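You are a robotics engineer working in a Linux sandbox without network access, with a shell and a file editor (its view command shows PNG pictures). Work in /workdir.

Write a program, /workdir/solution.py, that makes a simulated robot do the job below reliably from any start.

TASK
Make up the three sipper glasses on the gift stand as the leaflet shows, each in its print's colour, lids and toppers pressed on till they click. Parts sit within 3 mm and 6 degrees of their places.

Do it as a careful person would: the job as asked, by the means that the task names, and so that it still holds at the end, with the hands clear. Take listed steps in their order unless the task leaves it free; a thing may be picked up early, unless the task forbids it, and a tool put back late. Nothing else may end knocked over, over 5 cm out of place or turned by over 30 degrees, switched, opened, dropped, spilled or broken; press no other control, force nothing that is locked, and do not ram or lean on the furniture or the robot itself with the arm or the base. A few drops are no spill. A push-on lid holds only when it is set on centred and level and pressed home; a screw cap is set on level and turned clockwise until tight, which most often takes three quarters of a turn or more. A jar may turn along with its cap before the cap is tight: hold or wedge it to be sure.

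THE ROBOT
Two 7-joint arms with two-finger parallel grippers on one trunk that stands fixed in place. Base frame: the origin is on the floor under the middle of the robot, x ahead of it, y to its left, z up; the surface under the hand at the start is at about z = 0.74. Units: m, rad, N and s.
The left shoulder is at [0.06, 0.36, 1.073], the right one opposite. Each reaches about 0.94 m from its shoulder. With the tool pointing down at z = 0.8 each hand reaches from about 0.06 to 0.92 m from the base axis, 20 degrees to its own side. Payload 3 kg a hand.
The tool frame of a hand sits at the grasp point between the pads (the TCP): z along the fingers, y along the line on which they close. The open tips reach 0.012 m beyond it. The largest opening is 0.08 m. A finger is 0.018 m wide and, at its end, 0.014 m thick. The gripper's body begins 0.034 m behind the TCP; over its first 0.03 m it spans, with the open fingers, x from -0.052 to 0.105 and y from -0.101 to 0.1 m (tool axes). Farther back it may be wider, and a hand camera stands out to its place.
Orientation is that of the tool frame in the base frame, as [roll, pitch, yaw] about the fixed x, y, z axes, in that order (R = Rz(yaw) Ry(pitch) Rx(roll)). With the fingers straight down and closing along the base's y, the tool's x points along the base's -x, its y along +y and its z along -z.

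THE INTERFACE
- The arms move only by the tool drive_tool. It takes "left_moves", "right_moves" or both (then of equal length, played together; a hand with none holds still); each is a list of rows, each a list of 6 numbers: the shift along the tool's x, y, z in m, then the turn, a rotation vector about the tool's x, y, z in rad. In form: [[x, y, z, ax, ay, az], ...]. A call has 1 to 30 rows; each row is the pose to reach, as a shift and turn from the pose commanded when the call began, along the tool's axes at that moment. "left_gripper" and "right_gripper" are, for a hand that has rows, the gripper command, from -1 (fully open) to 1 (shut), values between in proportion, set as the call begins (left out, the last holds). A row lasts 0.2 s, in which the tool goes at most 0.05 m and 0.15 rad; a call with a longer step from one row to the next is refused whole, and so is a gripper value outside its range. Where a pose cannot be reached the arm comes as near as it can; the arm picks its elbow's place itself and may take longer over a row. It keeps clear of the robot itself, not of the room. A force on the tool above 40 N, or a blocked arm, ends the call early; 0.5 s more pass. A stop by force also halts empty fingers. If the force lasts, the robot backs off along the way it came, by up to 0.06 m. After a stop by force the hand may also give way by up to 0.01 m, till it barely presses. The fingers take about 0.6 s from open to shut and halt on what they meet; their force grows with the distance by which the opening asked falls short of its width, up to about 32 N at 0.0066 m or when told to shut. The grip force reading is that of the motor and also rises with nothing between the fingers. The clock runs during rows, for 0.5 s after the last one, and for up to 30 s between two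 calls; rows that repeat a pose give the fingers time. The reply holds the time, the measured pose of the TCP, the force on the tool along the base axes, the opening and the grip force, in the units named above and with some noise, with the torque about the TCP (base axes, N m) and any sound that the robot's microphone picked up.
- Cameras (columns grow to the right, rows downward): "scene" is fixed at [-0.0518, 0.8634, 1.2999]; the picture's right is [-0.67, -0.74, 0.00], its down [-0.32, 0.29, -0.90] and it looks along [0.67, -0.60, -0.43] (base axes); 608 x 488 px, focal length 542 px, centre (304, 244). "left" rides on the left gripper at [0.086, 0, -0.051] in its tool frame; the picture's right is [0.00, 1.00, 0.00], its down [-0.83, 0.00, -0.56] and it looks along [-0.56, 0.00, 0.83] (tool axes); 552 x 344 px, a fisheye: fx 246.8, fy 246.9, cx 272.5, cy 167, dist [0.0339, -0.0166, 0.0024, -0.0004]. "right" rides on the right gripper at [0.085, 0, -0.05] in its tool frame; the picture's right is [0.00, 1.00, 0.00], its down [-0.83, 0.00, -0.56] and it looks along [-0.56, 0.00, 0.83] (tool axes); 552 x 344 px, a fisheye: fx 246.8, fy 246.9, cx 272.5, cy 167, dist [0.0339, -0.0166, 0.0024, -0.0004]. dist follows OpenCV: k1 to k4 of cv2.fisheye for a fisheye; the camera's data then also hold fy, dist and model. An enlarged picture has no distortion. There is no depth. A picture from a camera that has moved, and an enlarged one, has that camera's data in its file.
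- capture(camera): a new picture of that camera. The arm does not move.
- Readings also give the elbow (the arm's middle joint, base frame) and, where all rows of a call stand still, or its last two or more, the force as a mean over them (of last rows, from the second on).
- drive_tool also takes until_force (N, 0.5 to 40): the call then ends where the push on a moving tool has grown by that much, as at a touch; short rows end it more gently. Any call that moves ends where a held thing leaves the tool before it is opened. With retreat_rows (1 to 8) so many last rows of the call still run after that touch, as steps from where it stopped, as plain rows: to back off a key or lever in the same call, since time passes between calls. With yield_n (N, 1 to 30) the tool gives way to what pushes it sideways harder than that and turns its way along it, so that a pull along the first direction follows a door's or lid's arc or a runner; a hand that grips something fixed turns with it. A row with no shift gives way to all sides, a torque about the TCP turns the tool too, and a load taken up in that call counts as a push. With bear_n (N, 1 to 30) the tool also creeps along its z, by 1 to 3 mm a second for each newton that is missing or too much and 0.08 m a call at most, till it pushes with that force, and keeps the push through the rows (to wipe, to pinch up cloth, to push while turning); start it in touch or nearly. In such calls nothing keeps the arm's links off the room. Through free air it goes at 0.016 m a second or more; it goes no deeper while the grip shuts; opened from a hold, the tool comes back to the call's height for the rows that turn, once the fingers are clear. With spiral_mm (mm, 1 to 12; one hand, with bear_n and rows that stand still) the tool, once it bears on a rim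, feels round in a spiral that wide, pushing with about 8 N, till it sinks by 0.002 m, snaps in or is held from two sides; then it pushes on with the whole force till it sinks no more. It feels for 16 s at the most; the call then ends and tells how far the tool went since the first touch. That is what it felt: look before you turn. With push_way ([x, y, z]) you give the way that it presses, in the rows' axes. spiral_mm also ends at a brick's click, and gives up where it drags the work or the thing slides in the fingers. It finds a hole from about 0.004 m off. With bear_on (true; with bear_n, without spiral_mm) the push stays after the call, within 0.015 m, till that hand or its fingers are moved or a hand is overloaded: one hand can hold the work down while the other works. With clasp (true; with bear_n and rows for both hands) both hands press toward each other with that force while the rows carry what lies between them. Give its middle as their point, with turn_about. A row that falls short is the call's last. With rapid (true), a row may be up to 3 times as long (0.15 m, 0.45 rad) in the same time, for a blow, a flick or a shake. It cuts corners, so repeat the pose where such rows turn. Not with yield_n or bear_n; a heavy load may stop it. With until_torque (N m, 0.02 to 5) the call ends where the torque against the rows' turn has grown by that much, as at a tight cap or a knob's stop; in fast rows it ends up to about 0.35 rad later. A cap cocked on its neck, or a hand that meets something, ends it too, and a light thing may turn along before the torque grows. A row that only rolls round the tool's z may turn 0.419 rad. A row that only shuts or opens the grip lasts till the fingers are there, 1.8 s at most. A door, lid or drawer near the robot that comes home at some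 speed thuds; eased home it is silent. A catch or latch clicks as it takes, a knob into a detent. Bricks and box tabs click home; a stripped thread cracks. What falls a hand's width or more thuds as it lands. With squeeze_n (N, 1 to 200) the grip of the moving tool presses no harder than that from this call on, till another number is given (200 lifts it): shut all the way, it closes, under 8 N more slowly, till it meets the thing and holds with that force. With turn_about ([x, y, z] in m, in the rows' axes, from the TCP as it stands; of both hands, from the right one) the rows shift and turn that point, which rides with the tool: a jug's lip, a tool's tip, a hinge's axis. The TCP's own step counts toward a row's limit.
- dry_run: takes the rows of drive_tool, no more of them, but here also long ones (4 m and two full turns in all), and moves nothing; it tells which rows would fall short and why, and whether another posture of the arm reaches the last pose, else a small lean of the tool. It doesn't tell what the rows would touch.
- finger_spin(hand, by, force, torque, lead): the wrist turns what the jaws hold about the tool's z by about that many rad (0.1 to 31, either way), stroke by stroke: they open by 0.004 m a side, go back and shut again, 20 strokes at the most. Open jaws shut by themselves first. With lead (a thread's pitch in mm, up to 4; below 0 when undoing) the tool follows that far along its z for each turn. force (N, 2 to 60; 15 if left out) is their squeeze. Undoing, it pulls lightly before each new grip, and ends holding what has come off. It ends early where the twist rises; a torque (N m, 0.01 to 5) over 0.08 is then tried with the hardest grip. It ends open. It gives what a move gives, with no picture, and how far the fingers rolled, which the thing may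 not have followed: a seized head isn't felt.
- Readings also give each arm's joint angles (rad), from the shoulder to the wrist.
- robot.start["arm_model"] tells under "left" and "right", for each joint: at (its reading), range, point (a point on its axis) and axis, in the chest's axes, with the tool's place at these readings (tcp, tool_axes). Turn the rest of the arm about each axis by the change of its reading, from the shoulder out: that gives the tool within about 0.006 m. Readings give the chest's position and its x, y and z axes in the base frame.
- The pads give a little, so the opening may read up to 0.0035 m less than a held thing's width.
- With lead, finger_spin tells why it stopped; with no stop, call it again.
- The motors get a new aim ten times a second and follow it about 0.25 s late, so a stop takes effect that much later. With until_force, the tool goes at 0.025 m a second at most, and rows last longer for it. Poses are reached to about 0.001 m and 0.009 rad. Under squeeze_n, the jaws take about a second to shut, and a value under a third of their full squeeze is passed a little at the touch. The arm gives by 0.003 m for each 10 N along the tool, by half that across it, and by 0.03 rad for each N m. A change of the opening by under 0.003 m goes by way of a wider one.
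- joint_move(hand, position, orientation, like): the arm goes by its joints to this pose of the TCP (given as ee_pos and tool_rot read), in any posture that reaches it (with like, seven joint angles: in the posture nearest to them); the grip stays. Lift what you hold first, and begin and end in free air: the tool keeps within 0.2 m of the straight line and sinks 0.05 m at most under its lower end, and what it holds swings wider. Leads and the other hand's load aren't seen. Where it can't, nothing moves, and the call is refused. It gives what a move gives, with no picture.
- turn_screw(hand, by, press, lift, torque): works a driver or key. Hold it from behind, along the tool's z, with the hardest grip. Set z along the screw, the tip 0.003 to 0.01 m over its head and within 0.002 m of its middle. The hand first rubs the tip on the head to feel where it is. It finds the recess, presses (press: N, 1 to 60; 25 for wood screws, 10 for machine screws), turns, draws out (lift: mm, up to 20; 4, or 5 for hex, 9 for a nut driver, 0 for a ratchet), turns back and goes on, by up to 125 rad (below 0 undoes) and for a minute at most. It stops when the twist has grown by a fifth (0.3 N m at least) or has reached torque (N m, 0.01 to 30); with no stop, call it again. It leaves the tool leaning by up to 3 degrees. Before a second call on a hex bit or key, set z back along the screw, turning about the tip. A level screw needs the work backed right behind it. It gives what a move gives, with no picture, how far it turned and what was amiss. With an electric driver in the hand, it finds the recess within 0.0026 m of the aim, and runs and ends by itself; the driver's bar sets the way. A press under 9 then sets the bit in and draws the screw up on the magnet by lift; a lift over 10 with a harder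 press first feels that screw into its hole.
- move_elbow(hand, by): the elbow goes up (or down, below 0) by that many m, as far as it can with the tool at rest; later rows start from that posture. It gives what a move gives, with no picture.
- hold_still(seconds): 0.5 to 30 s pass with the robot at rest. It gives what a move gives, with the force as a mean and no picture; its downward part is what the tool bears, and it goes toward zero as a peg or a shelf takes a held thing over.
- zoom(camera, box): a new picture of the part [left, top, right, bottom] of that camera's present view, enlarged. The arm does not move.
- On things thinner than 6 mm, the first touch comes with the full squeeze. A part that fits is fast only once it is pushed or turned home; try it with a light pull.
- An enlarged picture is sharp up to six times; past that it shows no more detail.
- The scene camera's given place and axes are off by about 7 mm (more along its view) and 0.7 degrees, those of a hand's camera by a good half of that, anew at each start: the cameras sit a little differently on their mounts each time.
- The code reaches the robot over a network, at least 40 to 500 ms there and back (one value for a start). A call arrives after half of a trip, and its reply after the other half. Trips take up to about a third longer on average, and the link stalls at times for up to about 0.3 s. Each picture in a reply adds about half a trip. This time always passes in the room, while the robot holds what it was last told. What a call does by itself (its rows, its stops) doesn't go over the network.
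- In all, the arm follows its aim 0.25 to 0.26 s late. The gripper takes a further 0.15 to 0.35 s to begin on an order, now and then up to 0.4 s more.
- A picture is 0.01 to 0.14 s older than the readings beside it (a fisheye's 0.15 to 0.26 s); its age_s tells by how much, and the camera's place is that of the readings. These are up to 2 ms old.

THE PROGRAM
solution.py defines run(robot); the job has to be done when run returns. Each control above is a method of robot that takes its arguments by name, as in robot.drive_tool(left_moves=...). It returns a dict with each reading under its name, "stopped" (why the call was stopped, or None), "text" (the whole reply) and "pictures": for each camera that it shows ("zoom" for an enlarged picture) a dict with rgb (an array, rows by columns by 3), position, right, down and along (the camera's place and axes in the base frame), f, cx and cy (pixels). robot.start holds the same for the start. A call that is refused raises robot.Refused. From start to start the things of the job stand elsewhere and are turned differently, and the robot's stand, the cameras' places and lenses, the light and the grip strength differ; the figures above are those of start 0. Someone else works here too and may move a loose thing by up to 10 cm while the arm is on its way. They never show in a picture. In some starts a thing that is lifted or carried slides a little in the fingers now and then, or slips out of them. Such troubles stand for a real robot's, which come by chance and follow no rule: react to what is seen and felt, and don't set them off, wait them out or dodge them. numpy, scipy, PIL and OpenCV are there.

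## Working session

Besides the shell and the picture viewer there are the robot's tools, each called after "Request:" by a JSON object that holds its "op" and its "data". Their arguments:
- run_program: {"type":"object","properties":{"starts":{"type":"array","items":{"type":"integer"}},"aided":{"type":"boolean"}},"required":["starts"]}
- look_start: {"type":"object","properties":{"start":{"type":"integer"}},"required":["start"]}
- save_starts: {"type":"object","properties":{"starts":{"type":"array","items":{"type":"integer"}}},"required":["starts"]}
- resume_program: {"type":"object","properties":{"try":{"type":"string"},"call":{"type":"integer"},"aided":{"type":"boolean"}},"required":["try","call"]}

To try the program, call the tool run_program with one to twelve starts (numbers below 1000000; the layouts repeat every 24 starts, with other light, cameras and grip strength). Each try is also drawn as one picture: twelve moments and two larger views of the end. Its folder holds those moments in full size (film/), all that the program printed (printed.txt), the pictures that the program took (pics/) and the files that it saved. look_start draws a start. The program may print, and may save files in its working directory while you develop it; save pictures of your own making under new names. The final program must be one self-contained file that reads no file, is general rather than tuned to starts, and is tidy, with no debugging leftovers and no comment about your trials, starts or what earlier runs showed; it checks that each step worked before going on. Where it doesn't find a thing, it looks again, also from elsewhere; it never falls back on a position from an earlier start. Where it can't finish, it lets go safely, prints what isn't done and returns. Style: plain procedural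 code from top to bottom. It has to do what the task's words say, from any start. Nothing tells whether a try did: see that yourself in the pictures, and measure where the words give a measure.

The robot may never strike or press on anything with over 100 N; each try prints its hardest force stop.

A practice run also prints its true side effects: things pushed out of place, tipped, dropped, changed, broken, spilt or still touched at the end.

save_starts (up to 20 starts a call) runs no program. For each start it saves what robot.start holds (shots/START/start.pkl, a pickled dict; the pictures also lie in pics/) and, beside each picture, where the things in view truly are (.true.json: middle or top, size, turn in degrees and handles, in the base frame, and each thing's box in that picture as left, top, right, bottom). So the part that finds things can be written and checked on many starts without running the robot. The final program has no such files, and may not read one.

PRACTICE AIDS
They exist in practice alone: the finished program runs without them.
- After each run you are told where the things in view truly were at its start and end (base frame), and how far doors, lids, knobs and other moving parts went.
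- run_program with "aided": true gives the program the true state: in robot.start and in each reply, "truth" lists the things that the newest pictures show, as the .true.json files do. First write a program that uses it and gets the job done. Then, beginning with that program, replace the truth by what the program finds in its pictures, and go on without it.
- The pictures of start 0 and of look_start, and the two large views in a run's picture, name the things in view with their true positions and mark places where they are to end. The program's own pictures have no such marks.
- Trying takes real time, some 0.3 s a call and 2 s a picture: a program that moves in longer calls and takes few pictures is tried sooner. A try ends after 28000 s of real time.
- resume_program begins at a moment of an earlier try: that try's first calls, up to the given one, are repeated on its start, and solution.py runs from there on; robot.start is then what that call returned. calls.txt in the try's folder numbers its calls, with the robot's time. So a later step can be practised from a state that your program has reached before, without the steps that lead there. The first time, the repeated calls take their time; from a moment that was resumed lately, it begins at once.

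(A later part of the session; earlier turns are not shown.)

```bash
cd /workdir && cat dev/p1.py dev/p2.py
```

```text
"""Make up three sipper glasses on the gift stand, step by step as the leaflet shows."""
import functools
import itertools

import cv2
import numpy as np
from scipy import ndimage
from scipy.optimize import least_squares
from scipy.spatial import KDTree
from scipy.spatial.transform import Rotation

# ------------------------------------------------------------------ the robot

HANDS = ("left", "right")
SIDE = {"left": 1, "right": -1}
UP = np.array([0.0, 0.0, 1.0])
FINGERS_DOWN = np.diag([-1.0, 1.0, -1.0])
OPEN = 0.08
ARM_FOLDED, ARM_REACH = 0.225, 0.714   # the least and the most from shoulder to wrist
WRIST_RANGE = np.radians([-205, 110])  # of the left hand; the right one is its mirror image
HIGH = 1.08                            # at this height the hand clears all that is on the table
PARKED_JOINTS = [0, -0.6, 0, 1.7, 0, 2.0, 0]

robot = None
state = {}


def unit(v):
    return v / np.maximum(np.linalg.norm(v, axis=-1, keepdims=True), 1e-12)


def turn(vector):
    return cv2.Rodrigues(np.asarray(vector, float))[0]


def turn_vector(R):
    return Rotation.from_matrix(R).as_rotvec()


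def angle(a, b):
    return np.degrees(np.arccos(np.clip(unit(a) @ unit(b), -1, 1)))


def shortest_turn(a, b):
    """The rotation vector that takes direction a to direction b."""
    normal = np.cross(a, b)
    if np.linalg.norm(normal) < 1e-9:
        normal = np.cross(a, [0.6, 0.8, 0.01])
    return unit(normal) * np.radians(angle(a, b))


def heading(v):
    return np.arctan2(v[1], v[0])


def tool(yaw, pitch=0.0):
    """Fingers down and camera toward the robot at (0, 0); a pitch above 0 raises the camera."""
    return turn(UP * yaw) @ FINGERS_DOWN @ turn([0, np.radians(pitch), 0])


def shoulder(hand):
    return np.array([0.06, 0.36 * SIDE[hand], 1.073])


def other_hand(hand):
    return HANDS[hand == HANDS[0]]


def lean_and_yaw(hand, p, R):
    """Split a tool orientation into a lean and a yaw, the yaw on the wrist's own branch."""
    lean = shortest_turn(-UP, R[:, 2])
    yaw = heading(-(turn(lean).T @ R)[:, 0])
    middle = heading(p - shoulder(hand)) + SIDE[hand] * WRIST_RANGE.mean()
    return lean, middle + (yaw - middle + np.pi) % (2 * np.pi) - np.pi


def wrist(hand, p, R):
    """The middle of the wrist with the tool at this pose."""
    flange = p - 0.207 * R[:, 2]
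    toward = shoulder(hand) - flange
    return flange + 0.088 * unit(toward - (toward @ R[:, 2]) * R[:, 2])


def stretch(hand, p, R):
    return np.linalg.norm(wrist(hand, p, R) - shoulder(hand))


def forearm_axes(hand, p, R):
    """Along the forearm toward the raised elbow, across it and up from it, as columns."""
    toward = shoulder(hand) - wrist(hand, p, R)
    length = np.linalg.norm(toward)
    bend = 0.21 + np.arccos(min((length ** 2 + 0.393 ** 2 - 0.327 ** 2) / (2 * length * 0.393), 1))
    return turn(UP * heading(toward)) @ turn([0, -np.arcsin(toward[2] / length) - bend, 0])


def wrist_turn(hand, p, R):
    return SIDE[hand] * (lean_and_yaw(hand, p, R)[1] - heading(p - shoulder(hand)))


def reaches(hand, p, R):
    return ARM_FOLDED < stretch(hand, p, R) < ARM_REACH and WRIST_RANGE[0] < wrist_turn(hand, p, R) < WRIST_RANGE[1]


def within_reach(hand, p, R):
    """The pose, drawn in toward the shoulder or pushed out from it as far as the arm needs."""
    outward = unit((p - shoulder(hand)) * [1, 1, 0])
    while stretch(hand, p, R) > ARM_REACH and (p - shoulder(hand)) @ outward > 0:
        p = p - 0.002 * outward
    while stretch(hand, p, R) < ARM_FOLDED:
        p = p + 0.002 * outward
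    return p, R


def measured(hand):
    reply = state["reply"]
    return (np.array(reply[hand + "_ee_pos"]),
            Rotation.from_euler("xyz", reply[hand + "_tool_rot"]).as_matrix())


def finger_gap(hand):
    return state["reply"][hand + "_finger_gap"]


def raised(pose, by):
    return pose[0] + by * UP, pose[1]


def is_near(pose, other, distance, degrees):
    return (np.linalg.norm(pose[0] - other[0]) < distance
            and np.trace(pose[1].T @ other[1]) > 1 + 2 * np.cos(np.radians(degrees)))


def poses_through(hand, waypoints, step=0.04, swing=0.14):
    """Poses along straight lines from the first waypoint on, at most a step (m) and a swing (rad) apart."""
    poses = []
    for start, end in zip(waypoints, waypoints[1:]):
        (lean0, yaw0), (lean1, yaw1) = lean_and_yaw(hand, *start), lean_and_yaw(hand, *end)
        n = np.ceil(max(np.linalg.norm(end[0] - start[0]) / step,
                        (np.linalg.norm(lean1 - lean0) + abs(yaw1 - yaw0)) / swing) - 1e-3)
        poses += [(start[0] + s / n * (end[0] - start[0]),
                   turn(lean0 + s / n * (lean1 - lean0)) @ tool(yaw0 + s / n * (yaw1 - yaw0)))
                  for s in np.arange(1, n + 1)]
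    return poses or waypoints[-1:]


def rows_for(hand, poses):
    p0, R0 = measured(hand)
    return {hand + "_moves": [np.r_[R0.T @ (p - p0), turn_vector(R0.T @ R)].tolist() for p, R in poses]}


def drive(hand, poses, gap=None, **options):
    """Play the poses as rows. True if they ran to their end."""
    if gap is not None:
        options[hand + "_gripper"] = float(np.clip(1 - 2 * gap / OPEN, -1, 1))
    while poses:
        R0 = measured(hand)[1]
        count = next((i for i, (_, R) in enumerate(poses[:30]) if np.trace(R0.T @ R) < -0.8), 30)
        batch, poses = poses[:count], poses[count:]
        reply = state["reply"] = robot.drive_tool(**rows_for(hand, batch), **options)
        state["heard"] += str(reply.get("heard", ""))
        if reply["stopped"] or not is_near(measured(hand), batch[-1], 0.06 if poses else 0.015, 6):
            return False
        if poses:
            poses[:1] = poses_through(hand, [measured(hand), poses[0]])
    return True


def move(hand, waypoints, gap=None):
    """Go through the waypoints in free air and ease into the last one."""
    poses = [measured(hand)] + poses_through(hand, [measured(hand)] + waypoints)
    (before, _), (p, R) = poses[-2:]
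    return drive(hand, poses[1:-1] + [(p + s * (before - p), R) for s in (0.25, 0.06, 0)], gap)


def line_up(hand, point, target):
    """Bring a point of the tool frame over the target while sinking by 3 mm; the joints' steps average out."""
    for share in (1, 1 / 2, 1 / 3):
        p, R = measured(hand)
        drive(hand, [(p + (target - p - R @ point) * [share, share, 0] - 0.001 * UP, R)] * 2)


def lower(hand, depth, force):
    """Go straight down, gently. True if the tool touched something on the way."""
    start = measured(hand)
    return not drive(hand, poses_through(hand, [start, raised(start, -depth)], max(0.0015, depth / 29)),
                     until_force=force)


def set_fingers(hand, gap):
    drive(hand, [measured(hand)] * 3, gap)


def raise_elbow(hand):
    """Bring the elbow back up if it has drifted sideways, toward the furniture."""
    sideways = unit(np.cross(UP, wrist(hand, *measured(hand)) - shoulder(hand)))
    if abs((state["reply"][hand + "_elbow"] - shoulder(hand)) @ sideways) > 0.06:
        state["reply"] = robot.move_elbow(hand=hand, by=0.3)


def rise(hand, gap=None):
    p, R = measured(hand)
    move(hand, [within_reach(hand, np.r_[p[:2], z], R) for z in (min(p[2] + 0.1, HIGH), HIGH)], gap)


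def park(*hands):
    """Draw the hands back and high up, out of each other's way, with the arms in a plain posture."""
    for hand in hands:
        p, R = np.array([0.33, 0.36 * SIDE[hand], 1.42]), tool(0)
        if not is_near(measured(hand), (p, R), 0.02, 10):
            rise(hand)
            try:
                state["reply"] = robot.joint_move(hand=hand, position=p.tolist(), like=PARKED_JOINTS,
                                                  orientation=Rotation.from_matrix(R).as_euler("xyz").tolist())
            except robot.Refused:
                move(hand, [(p, R)])


def can_take(hand, pose):
    """Whether the arm can come down to the pose; unless that is plain, the robot is asked."""
    if (angle(pose[1][:, 2], -UP) < 21 and 0.4 < stretch(hand, *pose) < 0.7 and -2.3 < wrist_turn(hand, *pose) < 1.3
            and SIDE[hand] * pose[0][1] > -0.1):
        return True
    poses = poses_through(hand, [measured(hand), within_reach(hand, *raised(pose, 0.1)), pose], 0.2, 0.6)
    return f"{hand} hand would fall short" not in robot.dry_run(**rows_for(hand, poses[:30]))


# ------------------------------------------------------------------ the hand cameras

def begin(machine):
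    global robot
    robot = machine
    state.clear()
    state.update(reply=robot.start, heard="", mount={}, lens={}, mount_error={}, white={})
    for hand in HANDS:
        p, R = measured(hand)
        lens = state["lens"][hand] = robot.start["pictures"][hand]
        state["mount"][hand] = (R.T @ (lens["position"] - p), R.T @ camera_axes(lens))
        state["mount_error"][hand] = np.zeros(6)
        state["white"][hand] = table_white(lens["rgb"])


def table_white(rgb):
    """The camera's colour cast, from the bright and nearly grey pixels of the table."""
    pixels = rgb.reshape(-1, 3).astype(np.float32) + 1
    grey = pixels[pixels.min(1) > 0.72 * pixels.max(1)]
    white = np.median(grey[grey.sum(1) > np.percentile(grey.sum(1), 60)], axis=0)
    return (white / white.max()).astype(np.float32)


def camera_axes(picture):
    u, _, vt = np.linalg.svd(np.array([picture["right"], picture["down"], picture["along"]]).T)
    return u @ vt


def fisheye_pixels(hand, pose, points):
    """Where the points would show in the hand's fisheye with the tool at this pose."""
    lens, (offset, axes) = state["lens"][hand], state["mount"][hand]
    q = ((np.atleast_2d(points) - pose[0]) @ pose[1] - offset) @ axes
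    off_axis = np.arctan2(np.hypot(q[:, 0], q[:, 1]), q[:, 2])
    bent = off_axis * np.polyval(np.r_[lens["dist"][::-1], 1], off_axis ** 2)
    return [lens["cx"], lens["cy"]] + lens["f"] * bent[:, None] * unit(q[:, :2])


def zoom(hand, box):
    """An enlarged picture, with the tool's pose and opening at the time."""
    picture = robot.zoom(camera=hand, box=[int(round(x)) for x in box])["pictures"]["zoom"]
    return dict(picture, hand=hand, pose=measured(hand), gap=finger_gap(hand),
                axes=camera_axes(picture))


def zoom_on(hand, points, margin):
    """An enlarged picture of the points and the margin (m) around them."""
    grown = np.atleast_2d(points)[:, None] + margin * np.vstack([np.eye(3), -np.eye(3)])
    pixels = fisheye_pixels(hand, measured(hand), grown.reshape(-1, 3))
    low, high = pixels.min(0), pixels.max(0)
    size = np.array(state["lens"][hand]["rgb"].shape[1::-1])
    half = np.clip((high - low).max() / 2, 46, 150)
    middle = np.clip((low + high) / 2, half, size - half)
    return zoom(hand, np.r_[middle - half, middle + half])


def camera(picture):
    """The true place and axes of the camera, as far as its mount has been measured."""
    error = state["mount_error"][picture["hand"]]
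    return picture["position"] + picture["axes"] @ error[:3], picture["axes"] @ turn(error[3:])


def project(picture, points):
    place, axes = camera(picture)
    q = (points - place) @ axes
    return picture["f"] * q[..., :2] / np.maximum(q[..., 2:], 1e-3) + [picture["cx"], picture["cy"]]


def rays(picture, pixels):
    flat = (np.asarray(pixels, float) - [picture["cx"], picture["cy"]]) / picture["f"]
    return unit(np.concatenate([flat, np.ones_like(flat[..., :1])], -1)) @ camera(picture)[1].T


def at_height(picture, pixels, z):
    place, way = camera(picture)[0], rays(picture, pixels)
    return place + way * (z - place[2]) / np.minimum(way[..., 2:], -1e-3)
# ------------------------------------------------------------------ the parts

TABLE = 0.74
MAT = 0.749
COLOURS = ("purple", "pink", "yellow")
HUES = {"purple": (240, 300), "pink": (305, 355), "yellow": (28, 65), "wood": (15, 55), "teal": (150, 215)}


def tubes(*rows):
    """A shape made of upright tubes (x, y, inner radius, outer radius, bottom, top), given in mm."""
    return np.array(rows, float) / 1000


BAND = 0.048  # the height of a straw's white band over its middle
POCKETS = {"purple": -0.082, "pink": 0.0, "yellow": 0.082}
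PETALS = [(9.2 * np.cos(a), 9.2 * np.sin(a), 0, 4.4, 1.7, 8.4) for a in np.arange(6) * np.pi / 3]
SHAPES = {
    "stand": tubes(*[(1000 * x, 0, *size) for x in POCKETS.values()
                     for size in ((29.6, 34, -1.3, 6.6), (0, 29.6, -2, 0))]),
    "boot": tubes((0, 0, 25.6, 28.7, -10.8, 10.5), (0, 0, 0, 25.6, -10.8, -8.5)),
    "glass": tubes((0, 0, 23.2, 24.9, -40.4, 43), (0, 0, 0, 23.2, -40.4, -36.5), (0, 0, 0, 22.6, -43, -40.4)),
    "lid": tubes((0, 0, 4.6, 26.5, -2, 8.9), (0, 0, 4.6, 20.7, -6.9, -2), (0, 0, 4.6, 19.4, -9, -6.9)),
    "straw": tubes((0, 0, 2.9, 4.05, -66, 45.4), (0, 0, 2.9, 4.25, 45.4, 50.5), (0, 0, 2.9, 4.05, 50.5, 65.4)),
    "topper": tubes((0, 0, 4.3, 8, -9, 1.7), (0, 0, 0, 9.2, 1.7, 8.4), (0, 0, 0, 4.3, 8.4, 9), *PETALS),
    "holder": tubes((0, 0, 4.6, 12, -15, 15)),
}


def thing(kind, colour, p, R=np.eye(3)):
    return dict(kind=kind, colour=colour, p=np.array(p, float), R=R)


def flipped(part):
    return dict(part, R=part["R"] @ turn([np.pi, 0, 0]))


def half_height(kind):
    return SHAPES[kind][:, 5].max() / 2 - SHAPES[kind][:, 4].min() / 2


def radius(kind):
    shape = SHAPES[kind]
    return (np.hypot(shape[:, 0], shape[:, 1]) + shape[:, 3]).max()


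def tilt(part):
    return angle(part["R"][:, 2], UP)


def circle(n):
    a = np.arange(n) * 2 * np.pi / n
    return np.c_[np.cos(a), np.sin(a), np.zeros(n)]


def inside(kind, points):
    shape = SHAPES[kind]
    r, z = np.linalg.norm(points[:, None, :2] - shape[:, :2], axis=-1), points[:, 2:]
    return ((r >= shape[:, 2]) & (r <= shape[:, 3]) & (z >= shape[:, 4]) & (z <= shape[:, 5])).any(-1)


@functools.lru_cache(None)
def rims(kind):
    """Points on the round edges of a shape, and the edges' directions there."""
    points, outward = [], []
    for x, y, inner, outer, bottom, top in SHAPES[kind]:
        for r in (inner, outer)[int(inner == 0):]:
            ring = circle(int(4000 * r) + 24)
            points += [[x, y, z] + r * ring for z in (bottom, top)]
            outward += [ring, ring]
    points, outward = np.vstack(points), np.vstack(outward)
    solid = sum(inside(kind, points + a * outward + b * UP) for a in (-5e-5, 5e-5) for b in (-5e-5, 5e-5))
    return points[solid % 2 == 1], np.cross(UP, outward[solid % 2 == 1])


def hand_boxes(gap):
    """The hand as boxes in the tool frame, each with its range in x, y and z."""
    g = gap * 500
    finger = [(-9, 9, g, g + 14.5, -6, 12), (-10, 10, g + 8, g + 22, -16, -6), (-11, 11, g + 12, g + 27, -34, -16)]
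    other = [(a, b, -d, -c, e, f) for a, b, c, d, e, f in finger]
    body = [(-21, 21, -102, 102, -60, -34), (-29, 29, -102, 102, -150, -60), (-53, -29, -30, 30, -84, -46),
            (72, 106, -14, 14, -88, -53), (29, 80, -8, 8, -100, -70), (-45, 45, -45, 45, -260, -100)]
    return np.reshape(finger + other + body, (-1, 3, 2)) / 1000


# ------------------------------------------------------------------ fitting a shape to pictures

def develop(picture):
    """Add to a picture its colour masks and the strength of its sharp edges by direction."""
    soft = cv2.GaussianBlur(picture["rgb"].astype(np.float32) / 255, (0, 0), 0.9)
    balanced = soft / state["white"][picture["hand"]]
    hue, saturation, value = cv2.split(cv2.cvtColor(balanced, cv2.COLOR_RGB2HSV))
    masks = {name: (hue > low) & (hue < high) & (saturation > 0.3) & (value > 0.04)
             for name, (low, high) in HUES.items()}
    masks["yellow"] &= balanced[..., 1] - balanced[..., 2] > 0.34 * balanced[..., 0]
    masks["wood"] &= ~masks["yellow"]
    light = cv2.GaussianBlur(soft.max(2), (0, 0), 6) + 0.06
    dx, dy = (cv2.Sobel(soft, cv2.CV_32F, i, 1 - i) / (8 * light[..., None]) for i in (1, 0))
    tensor = np.dstack([(dx * dx).sum(2), (dx * dy).sum(2), (dy * dy).sum(2)])
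    steep = np.sqrt(tensor[..., 0] + tensor[..., 2]) + 1e-6
    sharp = np.maximum(steep - 0.8 * cv2.morphologyEx(steep, cv2.MORPH_OPEN, np.ones((7, 7))), 0)
    sharp /= 0.006 + 1.5 * np.median(steep) + 3.0 / picture["f"]
    picture.update(masks=masks, hsv=np.float16([hue, saturation, value]), sharp=sharp, maps={},
                   clear=np.pad(np.ones(np.subtract(value.shape, 6), bool), 3),
                   edges=np.float32(tensor * ((sharp / steep) ** 2)[..., None]))
    return picture


def sample(image, pixels):
    flat = pixels.reshape(-1, 2).astype(np.float32)
    padded = np.zeros((len(flat) // 512 * 512 + 512, 2), np.float32)
    padded[:len(flat)] = flat
    values = cv2.remap(np.asarray(image, np.float32), padded.reshape(-1, 512, 2), None, cv2.INTER_LINEAR)
    return values.reshape(len(padded), -1)[:len(flat)].reshape(pixels.shape[:-1] + image.shape[2:])


def edge_strength(edges, nx, ny):
    """How strong the edges are that run across this normal."""
    across = edges[..., 0] * nx * nx + 2 * edges[..., 1] * nx * ny + edges[..., 2] * ny * ny
    along = edges[..., 0] + edges[..., 2] - across
    return np.sqrt(np.maximum(across - 2 * along, 0))


def trust(strength):
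    return 1 - 1.5 / (strength * np.sqrt(strength) + 1.5)


def pixel_size(picture, p):
    place, axes = camera(picture)
    return max((p - place) @ axes[:, 2], 0.02) / picture["f"]


def behind_hand(picture, points):
    """Which points the hand's own fingers and body hide from its camera."""
    p, R = picture["pose"]
    eye = (camera(picture)[0] - p) @ R
    way = ((points - p) @ R - eye)[:, None, :] + 1e-9
    boxes = hand_boxes(picture["gap"] + 0.0005)[:7]
    near, far = (boxes[..., 0] - 0.0007 - eye) / way, (boxes[..., 1] + 0.0007 - eye) / way
    enter, leave = np.minimum(near, far).max(-1), np.maximum(near, far).min(-1)
    return ((enter < leave) & (enter < 1) & (leave > 0)).any(-1)


def behind(picture, part, points, skin=0.00012):
    """Which points the part, less a skin, hides from the camera."""
    shape = SHAPES[part["kind"]]
    way = ((camera(picture)[0] - points) @ part["R"])[:, None, :] + 1e-9
    points = (points - part["p"]) @ part["R"]
    start, flat = points[:, None, :2] - shape[:, :2], way[..., :2]
    t0, t1 = ((z - points[:, 2:]) / way[..., 2] for z in (shape[:, 4] + skin, shape[:, 5] - skin))
    first, last = np.maximum(np.minimum(t0, t1), 0), np.minimum(np.maximum(t0, t1), 1)
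    nearest = np.clip(-(start * flat).sum(-1) / (flat * flat).sum(-1), first, np.maximum(first, last))
    a, b, c = (np.linalg.norm(start + t[..., None] * flat, axis=-1) for t in (first, nearest, last))
    return ((first < last) & (b < shape[:, 3] - skin) & (np.maximum(a, c) > shape[:, 2] + skin)).any(-1)


def outline(picture, part, known=()):
    """The part's edges that the picture can show: points, pixels and normals in the picture."""
    p, R = part["p"], part["R"]
    eye = (camera(picture)[0] - p) @ R
    points, tangents = ([column] for column in rims(part["kind"]))
    for x, y, _, r, bottom, top in SHAPES[part["kind"]]:
        toward = eye[:2] - [x, y]
        heights = np.linspace(bottom, top, int(60 * np.sqrt(top - bottom) + 100 * (top - bottom)) + 2)[1:-1]
        for sign in (1, -1) if np.hypot(*toward) > r else ():
            a = heading(toward) + sign * np.arccos(r / np.hypot(*toward))
            points.append([x + r * np.cos(a), y + r * np.sin(a), 0] + heights[:, None] * UP)
            tangents.append(np.tile(UP, (len(heights), 1)))
    points, tangents = p + np.vstack(points) @ R.T, np.vstack(tangents) @ R.T
    shown = sample(picture["clear"], project(picture, points)) > 0.99
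    shown[shown] = ~behind(picture, part, points[shown])
    shown[shown] = ~behind_hand(picture, points[shown])
    for other in known:
        shown[shown] = ~behind(picture, other, points[shown], -0.0005)
    pixels = project(picture, points[shown])
    along = unit(project(picture, points[shown] + 1e-4 * tangents[shown]) - pixels)
    return points[shown], pixels, along @ [[0, 1], [-1, 0]]


def edge_maps(picture, cell):
    """The picture's edges in eight directions, blurred, in cells of so many pixels."""
    if cell not in picture["maps"]:
        edges = cv2.blur(picture["edges"], (cell, cell))[::cell, ::cell] * np.float32(cell)
        picture["maps"][cell] = np.array([
            np.uint8(255 * cv2.GaussianBlur(trust(edge_strength(edges, float(np.cos(a)), float(np.sin(a)))), (0, 0), 1))
            for a in np.arange(8) * np.pi / 8])
    return picture["maps"][cell]


def slide(pictures, part, shifts, known=()):
    """The part, moved by that one of the shifts which lays most of its outline on edges."""
    total, count = np.zeros(len(shifts)), 10
    for picture in pictures:
        points, _, normals = (column[::2] for column in outline(picture, part, known))
        cell = int(np.clip(0.0009 / pixel_size(picture, part["p"]), 1, 8))
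        maps = edge_maps(picture, cell)
        place, axes = camera(picture)
        q = np.float32((points - place) @ axes).T[:, None] + np.float32(shifts @ axes).T[..., None]
        u, v = (np.clip(q[i] / q[2] * (picture["f"] / cell) + picture[middle] / cell + 0.5, 0, maps.shape[2 - i] - 1)
                .astype(np.int32) for i, middle in enumerate(("cx", "cy")))
        direction = np.round(heading(normals.T) * 8 / np.pi).astype(np.int32) % 8
        total += maps.take((direction * maps.shape[1] + v) * maps.shape[2] + u).sum(1) / 255
        count += len(points)
    return dict(part, p=part["p"] + shifts[total.argmax()], score=total.max() / count)


def grid(reach, step=0.002):
    steps = step * np.arange(-round(reach / step), round(reach / step) + 1)
    return np.array([(x, y, 0) for x in steps for y in steps if np.hypot(x, y) <= reach + step / 2])


def cube(reach, step):
    return np.vstack([grid(reach, step) + UP * z for z in step * np.arange(-2, 3)])


def edge_offsets(picture, part, known, window):
    """For each outline point the distance (m) to the edge nearby, its weight and its change with the pose."""
    points, pixels, normals = outline(picture, part, known)
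    size = pixel_size(picture, part["p"])
    width = max(window / size, 1.2)
    steps = np.linspace(-2 * width, 2 * width, 2 * int(np.clip(3 * width, 5, 30)) + 1)
    edges = sample(picture["edges"], pixels[:, None] + steps[:, None] * normals[:, None])
    strength = edge_strength(edges, normals[:, :1], normals[:, 1:])
    peak = (strength[:, 1:-1] >= strength[:, :-2]) & (strength[:, 1:-1] > strength[:, 2:])
    merit = peak * trust(strength[:, 1:-1]) * np.exp(-0.5 * (steps[1:-1] / width) ** 2)
    rows, best = np.arange(len(points)), merit.argmax(1)
    a, b, c = (strength[rows, best + i] for i in range(3))
    offset = steps[best + 1] + (steps[1] - steps[0]) * np.clip((a - c) / (2 * (a - 2 * b + c) - 1e-9), -0.5, 0.5)
    slope = np.stack([((project(picture, points + 1e-4 * e) - pixels) * normals).sum(1) for e in np.eye(3)], 1)
    slope *= size / 1e-4
    return offset * size, merit[rows, best], np.c_[slope, np.cross(points - part["p"], slope)]


def fit(pictures, part, doubt, known=(), frame=np.eye(3), windows=(1.5, 1.2, 1, 0.7, 0.5, 0.35, 0.3, 0.3)):
    """Pull a part onto the pictures' edges; its score is the share of its outline that lies on them.

    doubt: how far the given pose may be off along (mm) and about (degrees) the frame's axes.
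    """
    both = np.kron(np.eye(2), frame)
    prior = both @ np.diag(np.r_[np.divide(doubt[:3], 1000), np.radians(doubt[3:])] ** -2.0) @ both.T
    start = part
    for window in np.divide(windows, 1000):
        found = [edge_offsets(picture, part, known, window) for picture in pictures]
        offset, weight, slope = (np.concatenate(column) for column in zip(*found))
        if len(offset) < 20:
            return dict(start, score=0.0)
        score = weight.mean()
        weight = weight / (0.0003 + window / 2) ** 2
        away = np.r_[part["p"] - start["p"], turn_vector(part["R"] @ start["R"].T)]
        step = np.linalg.solve(slope.T @ (slope * weight[:, None]) + prior,
                               slope.T @ (weight * offset) - prior @ away)
        part = dict(part, p=part["p"] + step[:3], R=turn(step[3:]) @ part["R"], score=score)
    return part


def colour_agreement(pictures, part, known):
    """How well the part's colour fills its outline and ends there."""
    agreed = [[False]]
    for picture in pictures:
        _, pixels, normals = outline(picture, part, known)
        step = normals * max(0.0012 / pixel_size(picture, part["p"]), 2)
        beside = np.vstack([pixels + step, pixels - step])
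        place = camera(picture)[0]
        far = place + rays(picture, beside) * (np.linalg.norm(part["p"] - place) + 0.08)
        covered = behind(picture, part, far)
        judged = ~behind_hand(picture, far)
        for other in known:
            judged &= covered | ~behind(picture, other, far, -0.001)
        agreed.append(((sample(picture["masks"][part["colour"]], beside) > 0.5) == covered)[judged])
    return np.concatenate(agreed).mean()


def straw_paint(pictures, straw, height, known):
    """How much of a straw's colour shows at this height on its axis; a half where that can't be seen."""
    axis, painted = straw["R"][:, 2], [[0.5]]
    for picture in pictures:
        place = camera(picture)[0]
        facing = unit(np.cross(axis, np.cross(place - straw["p"], axis)))
        points = straw["p"] + radius("straw") * facing + (height + np.linspace(-0.0015, 0.0015, 9))[:, None] * axis
        shown = (sample(picture["clear"], project(picture, points)) > 0.99) & ~behind_hand(picture, points)
        for other in known:
            beyond = 0.15 * (other["colour"] == straw["colour"] and other["kind"] not in ("glass", "holder"))
            shown &= ~behind(picture, other, points + beyond * unit(points - place), -0.001)
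        painted.append(sample(picture["masks"][straw["colour"]], project(picture, points))[shown])
    return np.concatenate(painted).mean()


def edges_explained(pictures, part, known):
    """The share of the edges on the part's surface that its outline accounts for."""
    explained, total = 0.0, 1e-6
    for picture in pictures:
        pixels = np.int32(outline(picture, part, known)[1] + 0.5)
        if len(pixels) > 2:
            left, top, width, height = cv2.boundingRect(pixels)
            strong = trust(picture["sharp"][top:top + height, left:left + width] / 2) ** 2
            within, drawn = np.zeros((2, height, width), np.uint8)
            cv2.fillConvexPoly(within, cv2.convexHull(pixels - [left, top]), 1)
            drawn[pixels[:, 1] - top, pixels[:, 0] - left] = 1
            reach = 1.6 + 0.0006 / pixel_size(picture, part["p"])
            near = cv2.distanceTransform(1 - drawn, cv2.DIST_L2, 3) < reach
            within &= picture["masks"][part["colour"]][top:top + height, left:left + width]
            explained += (strong * within * near).sum()
            total += (strong * within).sum()
    return explained / total


def best_match(pictures, guesses, shifts, doubt, known=(), frame=np.eye(3), tries=3):
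    """Slide every guess over the pictures, fit the most promising ones and give the best."""
    def judged(part):
        if part["kind"] == "glass" or not part["colour"]:
            return part
        score = part["score"] * colour_agreement(pictures, part, known) * edges_explained(pictures, part, known)
        runs_on = part["kind"] == "straw" and straw_paint(pictures, part, -half_height("straw") - 0.006, known) > 0.7
        return dict(part, score=score / 2 if runs_on else score)

    slid = sorted((slide(pictures, guess, shifts, known) for guess in guesses), key=by_score)
    slid = sorted(map(judged, slid[:8 * tries]), key=by_score)
    return min((judged(fit(pictures, guess, doubt, known, frame)) for guess in slid[:tries]), key=by_score)


def by_score(part):
    return -part["score"]
```

```bash
cd /workdir && cat dev/p3.py
```

```text
# ------------------------------------------------------------------ finding the things

HINT = 0.12     # the least score that is worth a closer look
FOUND = 0.3     # the least score that counts as a sighting
SURE = {"boot": 0.6, "glass": 0.65, "lid": 0.65, "straw": 0.4, "topper": 0.52}
CORNERS = list(itertools.product((0, 1), repeat=3))
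CELL = 0.004
CELLS = np.dstack(np.meshgrid(np.arange(0.15, 1.2, CELL), np.arange(-0.75, 0.9, CELL), [MAT], indexing="ij"))
STAND_HEIGHT = 0.752
TABLE_DEPTH = 0.69


@functools.lru_cache(None)
def resting_turns(kind):
    """The ways a part may rest: upright, propped on an edge, on its side or upside down."""
    tilts = {"topper": (0, 18, 72, 90, 162, 180), "glass": (0, 90), "straw": (90,)}
    rolls = range(0, 60, 15) if kind == "topper" else (0,)
    turns = []
    for lean in np.radians(tilts.get(kind, (0, 10, 22, 90, 160, 180))):
        count = int(np.sin(lean) * (60 if kind in ("glass", "straw") else 24)) + 1
        turns += [turn(UP * way) @ turn([0, lean, 0]) @ turn(UP * np.radians(roll))
                  for way in np.arange(count) * 2 * np.pi / count for roll in rolls[::1 + (count > 12)]]
    return turns


def drop(kind, R):
    """How far a part reaches below its middle."""
    return -(rims(kind)[0] @ R[2]).min()


@functools.lru_cache(None)
def skin_points(kind):
    """Points about 5 mm apart on the outside of a shape."""
    points = []
    for x, y, inner, outer, bottom, top in SHAPES[kind]:
        rings = [(outer, z) for z in np.linspace(bottom, top, int((top - bottom) / 0.006) + 2)]
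        rings += [(r, z) for r in np.arange(inner, outer - 0.003, 0.007) for z in (bottom, top)]
        points += [[x, y, z] + r * circle(int(1200 * r) + 4) for r, z in rings]
    if kind == "stand":
        points += [list(itertools.product(np.linspace(-0.125, 0.125, 36), np.linspace(-0.046, 0.046, 14), [-0.001]))]
    return np.vstack(points)


def surface(part):
    return part["p"] + skin_points(part["kind"]) @ part["R"].T


def hand_corners(pose, gap):
    return pose[0] + hand_boxes(gap)[:, [0, 1, 2], CORNERS] @ pose[1].T


def on_table(p, margin=0.0):
    near, far, right, left = state["table"]
    return ((p[..., 0] > near + margin) & (p[..., 0] < far - margin)
            & (p[..., 1] > right + margin) & (p[..., 1] < left - margin))


def cover(picture, points, grow):
    """The pixels that the hull of the points covers."""
    place, axes = camera(picture)
    points = points[(points - place) @ axes[:, 2] > 0.02]
    mask = np.zeros(picture["rgb"].shape[:2], np.uint8)
    if len(points):
        hull = cv2.convexHull(np.int32(np.clip(project(picture, points), -20000, 20000)))
        cv2.fillConvexPoly(mask, hull, 1)
        cv2.polylines(mask, [hull], True, 1, 1 + int(2 * grow / pixel_size(picture, points.mean(0))))
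    return mask > 0


def unexplained(picture, known, grow=0.002):
    """The pixels that show neither the hand, the leaflet nor a known thing."""
    if "free" not in picture:
        picture["free"] = ~np.any([cover(picture, box, 0.001)
                                   for box in hand_corners(picture["pose"], picture["gap"])[:7]], 0)
    free = picture["free"] & ~cover(picture, state["leaflet"], 0.004)
    for part in known:
        free &= ~cover(picture, surface(part), grow)
    return free


def overhead(pictures, layer, known=(), height=MAT):
    """A map of the table: for each cell, the mean of that layer of the pictures that show it."""
    total = np.zeros(CELLS.shape[:2] + (2,), np.float32)
    for picture in pictures:
        free = unexplained(picture, known)
        total += sample(np.dstack([layer(picture) * free, free]), project(picture, CELLS + UP * (height - MAT)))
    return total[..., 0] / np.maximum(total[..., 1], 0.5)


def find_table(pictures):
    """The near, far, right and left edge of the table, where its light top meets the dark floor."""
    def light(picture):
        _, saturation, value = np.float32(picture["hsv"])
        grey = value * (saturation < 0.2)
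        return (grey > 0.5 * np.percentile(grey, 90)) | picture["masks"]["teal"]

    top = overhead(pictures, light)
    xs, ys = CELLS[:, 0, 0], CELLS[0, :, 1]
    slope = ndimage.gaussian_filter1d(top[:, abs(ys - 0.05) < 0.45].mean(1), 2, order=1)
    near = xs[(slope * (xs < 0.65)).argmax()]
    slope = ndimage.gaussian_filter1d(top[abs(xs - near - 0.2) < 0.18].mean(0), 2, order=1)
    return near, near + TABLE_DEPTH, ys[(slope * (ys < -0.33)).argmax()], ys[(slope * (ys > 0.43)).argmin()]


def triangulate(pictures):
    """Points in space, from details that two of the pictures share."""
    details = []
    for picture in pictures:
        spots, looks = cv2.SIFT_create(600).detectAndCompute(cv2.cvtColor(picture["rgb"], cv2.COLOR_RGB2GRAY), None)
        if len(spots) > 1:
            details.append((camera(picture)[0], rays(picture, [spot.pt for spot in spots]), looks))
    points = [np.zeros((0, 3))]
    for (a, rays_a, looks_a), (b, rays_b, looks_b) in itertools.combinations(details, 2):
        pairs = np.array([(m.queryIdx, m.trainIdx) for m in cv2.BFMatcher(crossCheck=True).match(looks_a, looks_b)])
        u, v = rays_a[pairs[:, 0]], rays_b[pairs[:, 1]]
        normal = np.cross(u, v)
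        spread = (normal ** 2).sum(1) + 1e-12
        distance = (np.cross(b - a, v) * normal).sum(1) / spread
        points.append((a + u * distance[:, None])[(abs(unit(normal) @ (b - a)) < 0.002) & (spread > 0.02)])
    return np.vstack(points)


def find_leaflet(pictures):
    """Points on the leaflet, a tent card 0.42 m wide whose printed side leans back by 30 degrees."""
    points = triangulate(pictures)
    points = points[(points[:, 2] > TABLE + 0.025) & (points[:, 2] < TABLE + 0.26) & on_table(points)]
    printed, axes = points[:0], None
    for yaw in np.radians(np.arange(-45, 45, 0.5)):
        trial = turn(UP * yaw) @ turn([0, np.radians(30), 0])
        depth = points @ trial[:, 0]
        level = abs(depth[:, None] - depth) < 0.003
        if len(points) and level.sum(1).max() > len(printed):
            printed, axes = points[level[level.sum(1).argmax()]], trial
    if len(printed) < 10:
        return np.zeros((0, 3))
    _, across, slant = axes.T
    foot = printed.mean(0) + slant * (TABLE - printed[:, 2].mean()) / slant[2]
    low, high = np.percentile((printed - foot) @ across, [5, 95])
    middles = np.arange(min(high - 0.21, 0), max(low + 0.21, 0.001), 0.001)
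    lines = middles[:, None] + [-0.21, -0.202, -0.101, 0, 0.101, 0.202, 0.21]
    ruled = foot + lines[..., None, None] * across + np.linspace(0.01, 0.13, 30)[:, None] * slant
    ink = sum(sample(trust(cv2.blur(picture["sharp"], (3, 3))), project(picture, ruled)) for picture in pictures)
    foot = foot + middles[ink.sum((1, 2)).argmax()] * across
    front = np.array([foot + a * across + b * slant
                      for a in np.linspace(-0.21, 0.21, 36) for b in np.linspace(0, 0.29, 25)])
    back = front + 2 * (0.29 - (front - foot) @ slant)[:, None] * slant * [1, 1, 0]
    return np.vstack([front, back[::2]])


def edges_on_table(picture):
    pixels = np.dstack(np.meshgrid(*map(np.arange, picture["clear"].shape[::-1])))
    return trust(picture["sharp"]) * picture["clear"] * on_table(at_height(picture, pixels, TABLE), 0.008)


def find_mats(pictures, known):
    """A map of the cells that the two mats cover, from the rectangles of their rims."""
    lines = overhead(pictures, lambda picture: cv2.blur(edges_on_table(picture), (5, 5)), known)
    mats = np.zeros_like(lines)
    for _ in range(2):
        matches = []
        for width, yaw in itertools.product((0.188, 0.204), range(-10, 11)):
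            corners = cv2.boxPoints(((40, 40), (width / CELL, 0.262 / CELL), yaw))
            rim = cv2.polylines(np.zeros((81, 81), np.float32), [np.int32(corners * 8)], True, 1, shift=3)
            _, vote, _, middle = cv2.minMaxLoc(cv2.filter2D(lines * (1 - mats), -1, rim / rim.sum()))
            matches.append((vote, corners - 40 + middle))
        vote, corners = max(matches, key=lambda match: match[0])
        if vote > 0.2:
            cv2.fillConvexPoly(mats, np.int32(corners * 8), 1, shift=3)
    return cv2.dilate(mats, np.ones((3, 3)))


def ground(points):
    """The height of the table or mat under the points."""
    return np.where(sample(state["mats"], (points[..., 1::-1] - CELLS[0, 0, 1::-1]) / CELL) > 0.5, MAT, TABLE)


def find_stand(pictures):
    """The stand, as a wooden board with a purple, a pink and a yellow place in a row."""
    maps = {name: overhead(pictures, lambda picture: picture["masks"][name]) for name in COLOURS + ("wood",)}
    marks = [("wood", x, y) for x in np.linspace(-0.115, 0.115, 9) for y in (-0.038, 0.038)]
    marks += [(colour, POCKETS[colour] + x, y) for colour in COLOURS for x, y, _ in 0.016 * circle(6)]
    middles = np.argwhere((cv2.blur(maps["wood"], (25, 25)) > 0.15) & on_table(CELLS))
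    yaws = np.radians(np.arange(0, 360, 3))
    votes = np.zeros((len(yaws), len(middles)))
    for row, yaw in zip(votes, yaws):
        for name, x, y in marks:
            row += sample(maps[name], (middles + turn(UP * yaw)[:2, :2] @ [x, y] / CELL)[:, ::-1]) / len(marks)
    if votes.size == 0 or votes.max() < 0.45:
        return None
    i, j = np.unravel_index(votes.argmax(), votes.shape)
    p = np.r_[CELLS[tuple(middles[j])][:2], STAND_HEIGHT]
    guesses = [thing("stand", None, p, turn(UP * (yaws[i] + a))) for a in np.radians(np.arange(-6, 7, 1.5))]
    views = sorted(pictures, key=lambda picture: -in_view(picture, guesses[0]))[:2]
    return best_match(views, guesses, grid(0.01, 0.001), [3, 3, 0.1, 0.01, 0.01, 2])


def peaks(density, blur, least):
    """The places on the table where a blurred map is highest, the best one first."""
    density = cv2.GaussianBlur(density, (0, 0), blur / CELL)
    top = (density == ndimage.maximum_filter(density, 7)) & (density > least) & on_table(CELLS)
    return CELLS[top][np.argsort(-density[top])][:8]


def guesses_for(pictures, kind, colour, known):
    """Groups of poses to try, one group for each place where the pictures hint at such a part."""
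    def paint(picture):
        return picture["masks"][colour]

    alike = [part for part in known if part["colour"] == colour or part["kind"] == "stand"]
    groups = []
    if kind == "glass":
        places = peaks(overhead(pictures, edges_on_table, known, MAT + 0.015), 0.014, 0.06)
    elif kind == "straw":
        column = sum(overhead(pictures, paint, alike, MAT + z) for z in np.linspace(0.035, 0.105, 6)) / 6
        groups = [[thing(kind, colour, p + UP * half_height(kind))] for p in peaks(column, 0.002, 0.25)]
        places = peaks(overhead(pictures, paint, alike), 0.035, 0.035)
    else:
        places = peaks(overhead(pictures, paint, alike, MAT + 0.007), radius(kind) / 2, 0.45)
    return groups + [[thing(kind, colour, np.r_[p[:2], (TABLE + MAT) / 2 + drop(kind, R)], R)
                      for R in resting_turns(kind)] for p in places]


def blanked(picture, mask):
    """A copy of the picture in which the masked pixels count as hidden."""
    clear = picture["clear"] & ~mask
    return dict(picture, clear=clear, edges=picture["edges"] * clear[..., None], maps={})


def in_view(picture, part):
    """The share of the part that lies within the picture and clear of the hand."""
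    points = surface(part)[::7]
    return (sample(picture["clear"], project(picture, points)) * ~behind_hand(picture, points)).mean()


def views_of(pictures, part):
    """Up to three pictures of one hand that show the part well."""
    shares = [(in_view(picture, part) - 20 * pixel_size(picture, part["p"]), i) for i, picture in enumerate(pictures)]
    good = [pictures[i] for share, i in sorted(shares, reverse=True) if share > 0.6 * max(shares)[0] > 0.1]
    return max(([picture for picture in good if picture["hand"] == hand][:3] for hand in HANDS), key=len)


def around(part, known):
    return [other for other in known if other is not part and np.linalg.norm(other["p"] - part["p"]) < 0.2]


def find(pictures, kind, colour, known):
    """Sightings of such a part that are none of the known things, the best one first."""
    if kind == "glass":
        pictures = [blanked(picture, ~unexplained(picture, known, 0.003)
                            | ndimage.binary_dilation(picture["masks"]["wood"], iterations=2)) for picture in pictures]
    flat = grid(0.035, 0.0025) if kind == "glass" else grid(0.009, 0.0015)
    shifts = np.vstack([flat + UP * z for z in np.linspace(-0.5, 0.5, 3) * (MAT - TABLE)])
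    doubt = [4, 4, 1, 1, 1, 1] if kind == "straw" else [4, 4, 2, 6, 6, 6]
    found = []
    for group in guesses_for(pictures, kind, colour, known):
        views = views_of(pictures, group[0])
        if views:
            part = best_match(views, group, shifts, doubt, around(group[0], known))
            found.append(dict(part, score=part["score"] * max(in_view(view, part) for view in views)))
    return sorted((part for part in found if part["score"] > HINT and on_table(part["p"])), key=by_score)


def print_marks(picture, glass):
    """How much fine print of each colour the picture shows on the band of the glass that is printed."""
    outward = circle(392) @ glass["R"].T
    wall = glass["p"] + radius("glass") * outward + np.arange(-0.011, 0.026, 0.0004)[:, None, None] * glass["R"][:, 2]
    facing = abs((unit(camera(picture)[0] - wall) * outward).sum(-1)) > 0.2
    hue, saturation, value = np.float32(picture["hsv"])
    tinted = np.clip(5 * saturation - 0.4, 0, 1) * (value > 0.08)
    strokes = [np.uint8(line) for line in (np.ones((1, 13)), np.ones((13, 1)), np.eye(9), np.eye(9)[::-1])]
    marks = []
    for colour in COLOURS:
        low, high = HUES[colour]
        ink, alike = (sample(tinted * (hue > low - wider) * (hue < high + wider), project(picture, wall))
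                      for wider in (0, 18))
        coarse = np.max([cv2.morphologyEx(alike, cv2.MORPH_OPEN, line) for line in strokes], 0)
        marks.append((np.maximum(ink - cv2.dilate(coarse, np.ones((3, 3))), 0) * facing).sum())
    return np.array(marks)
```

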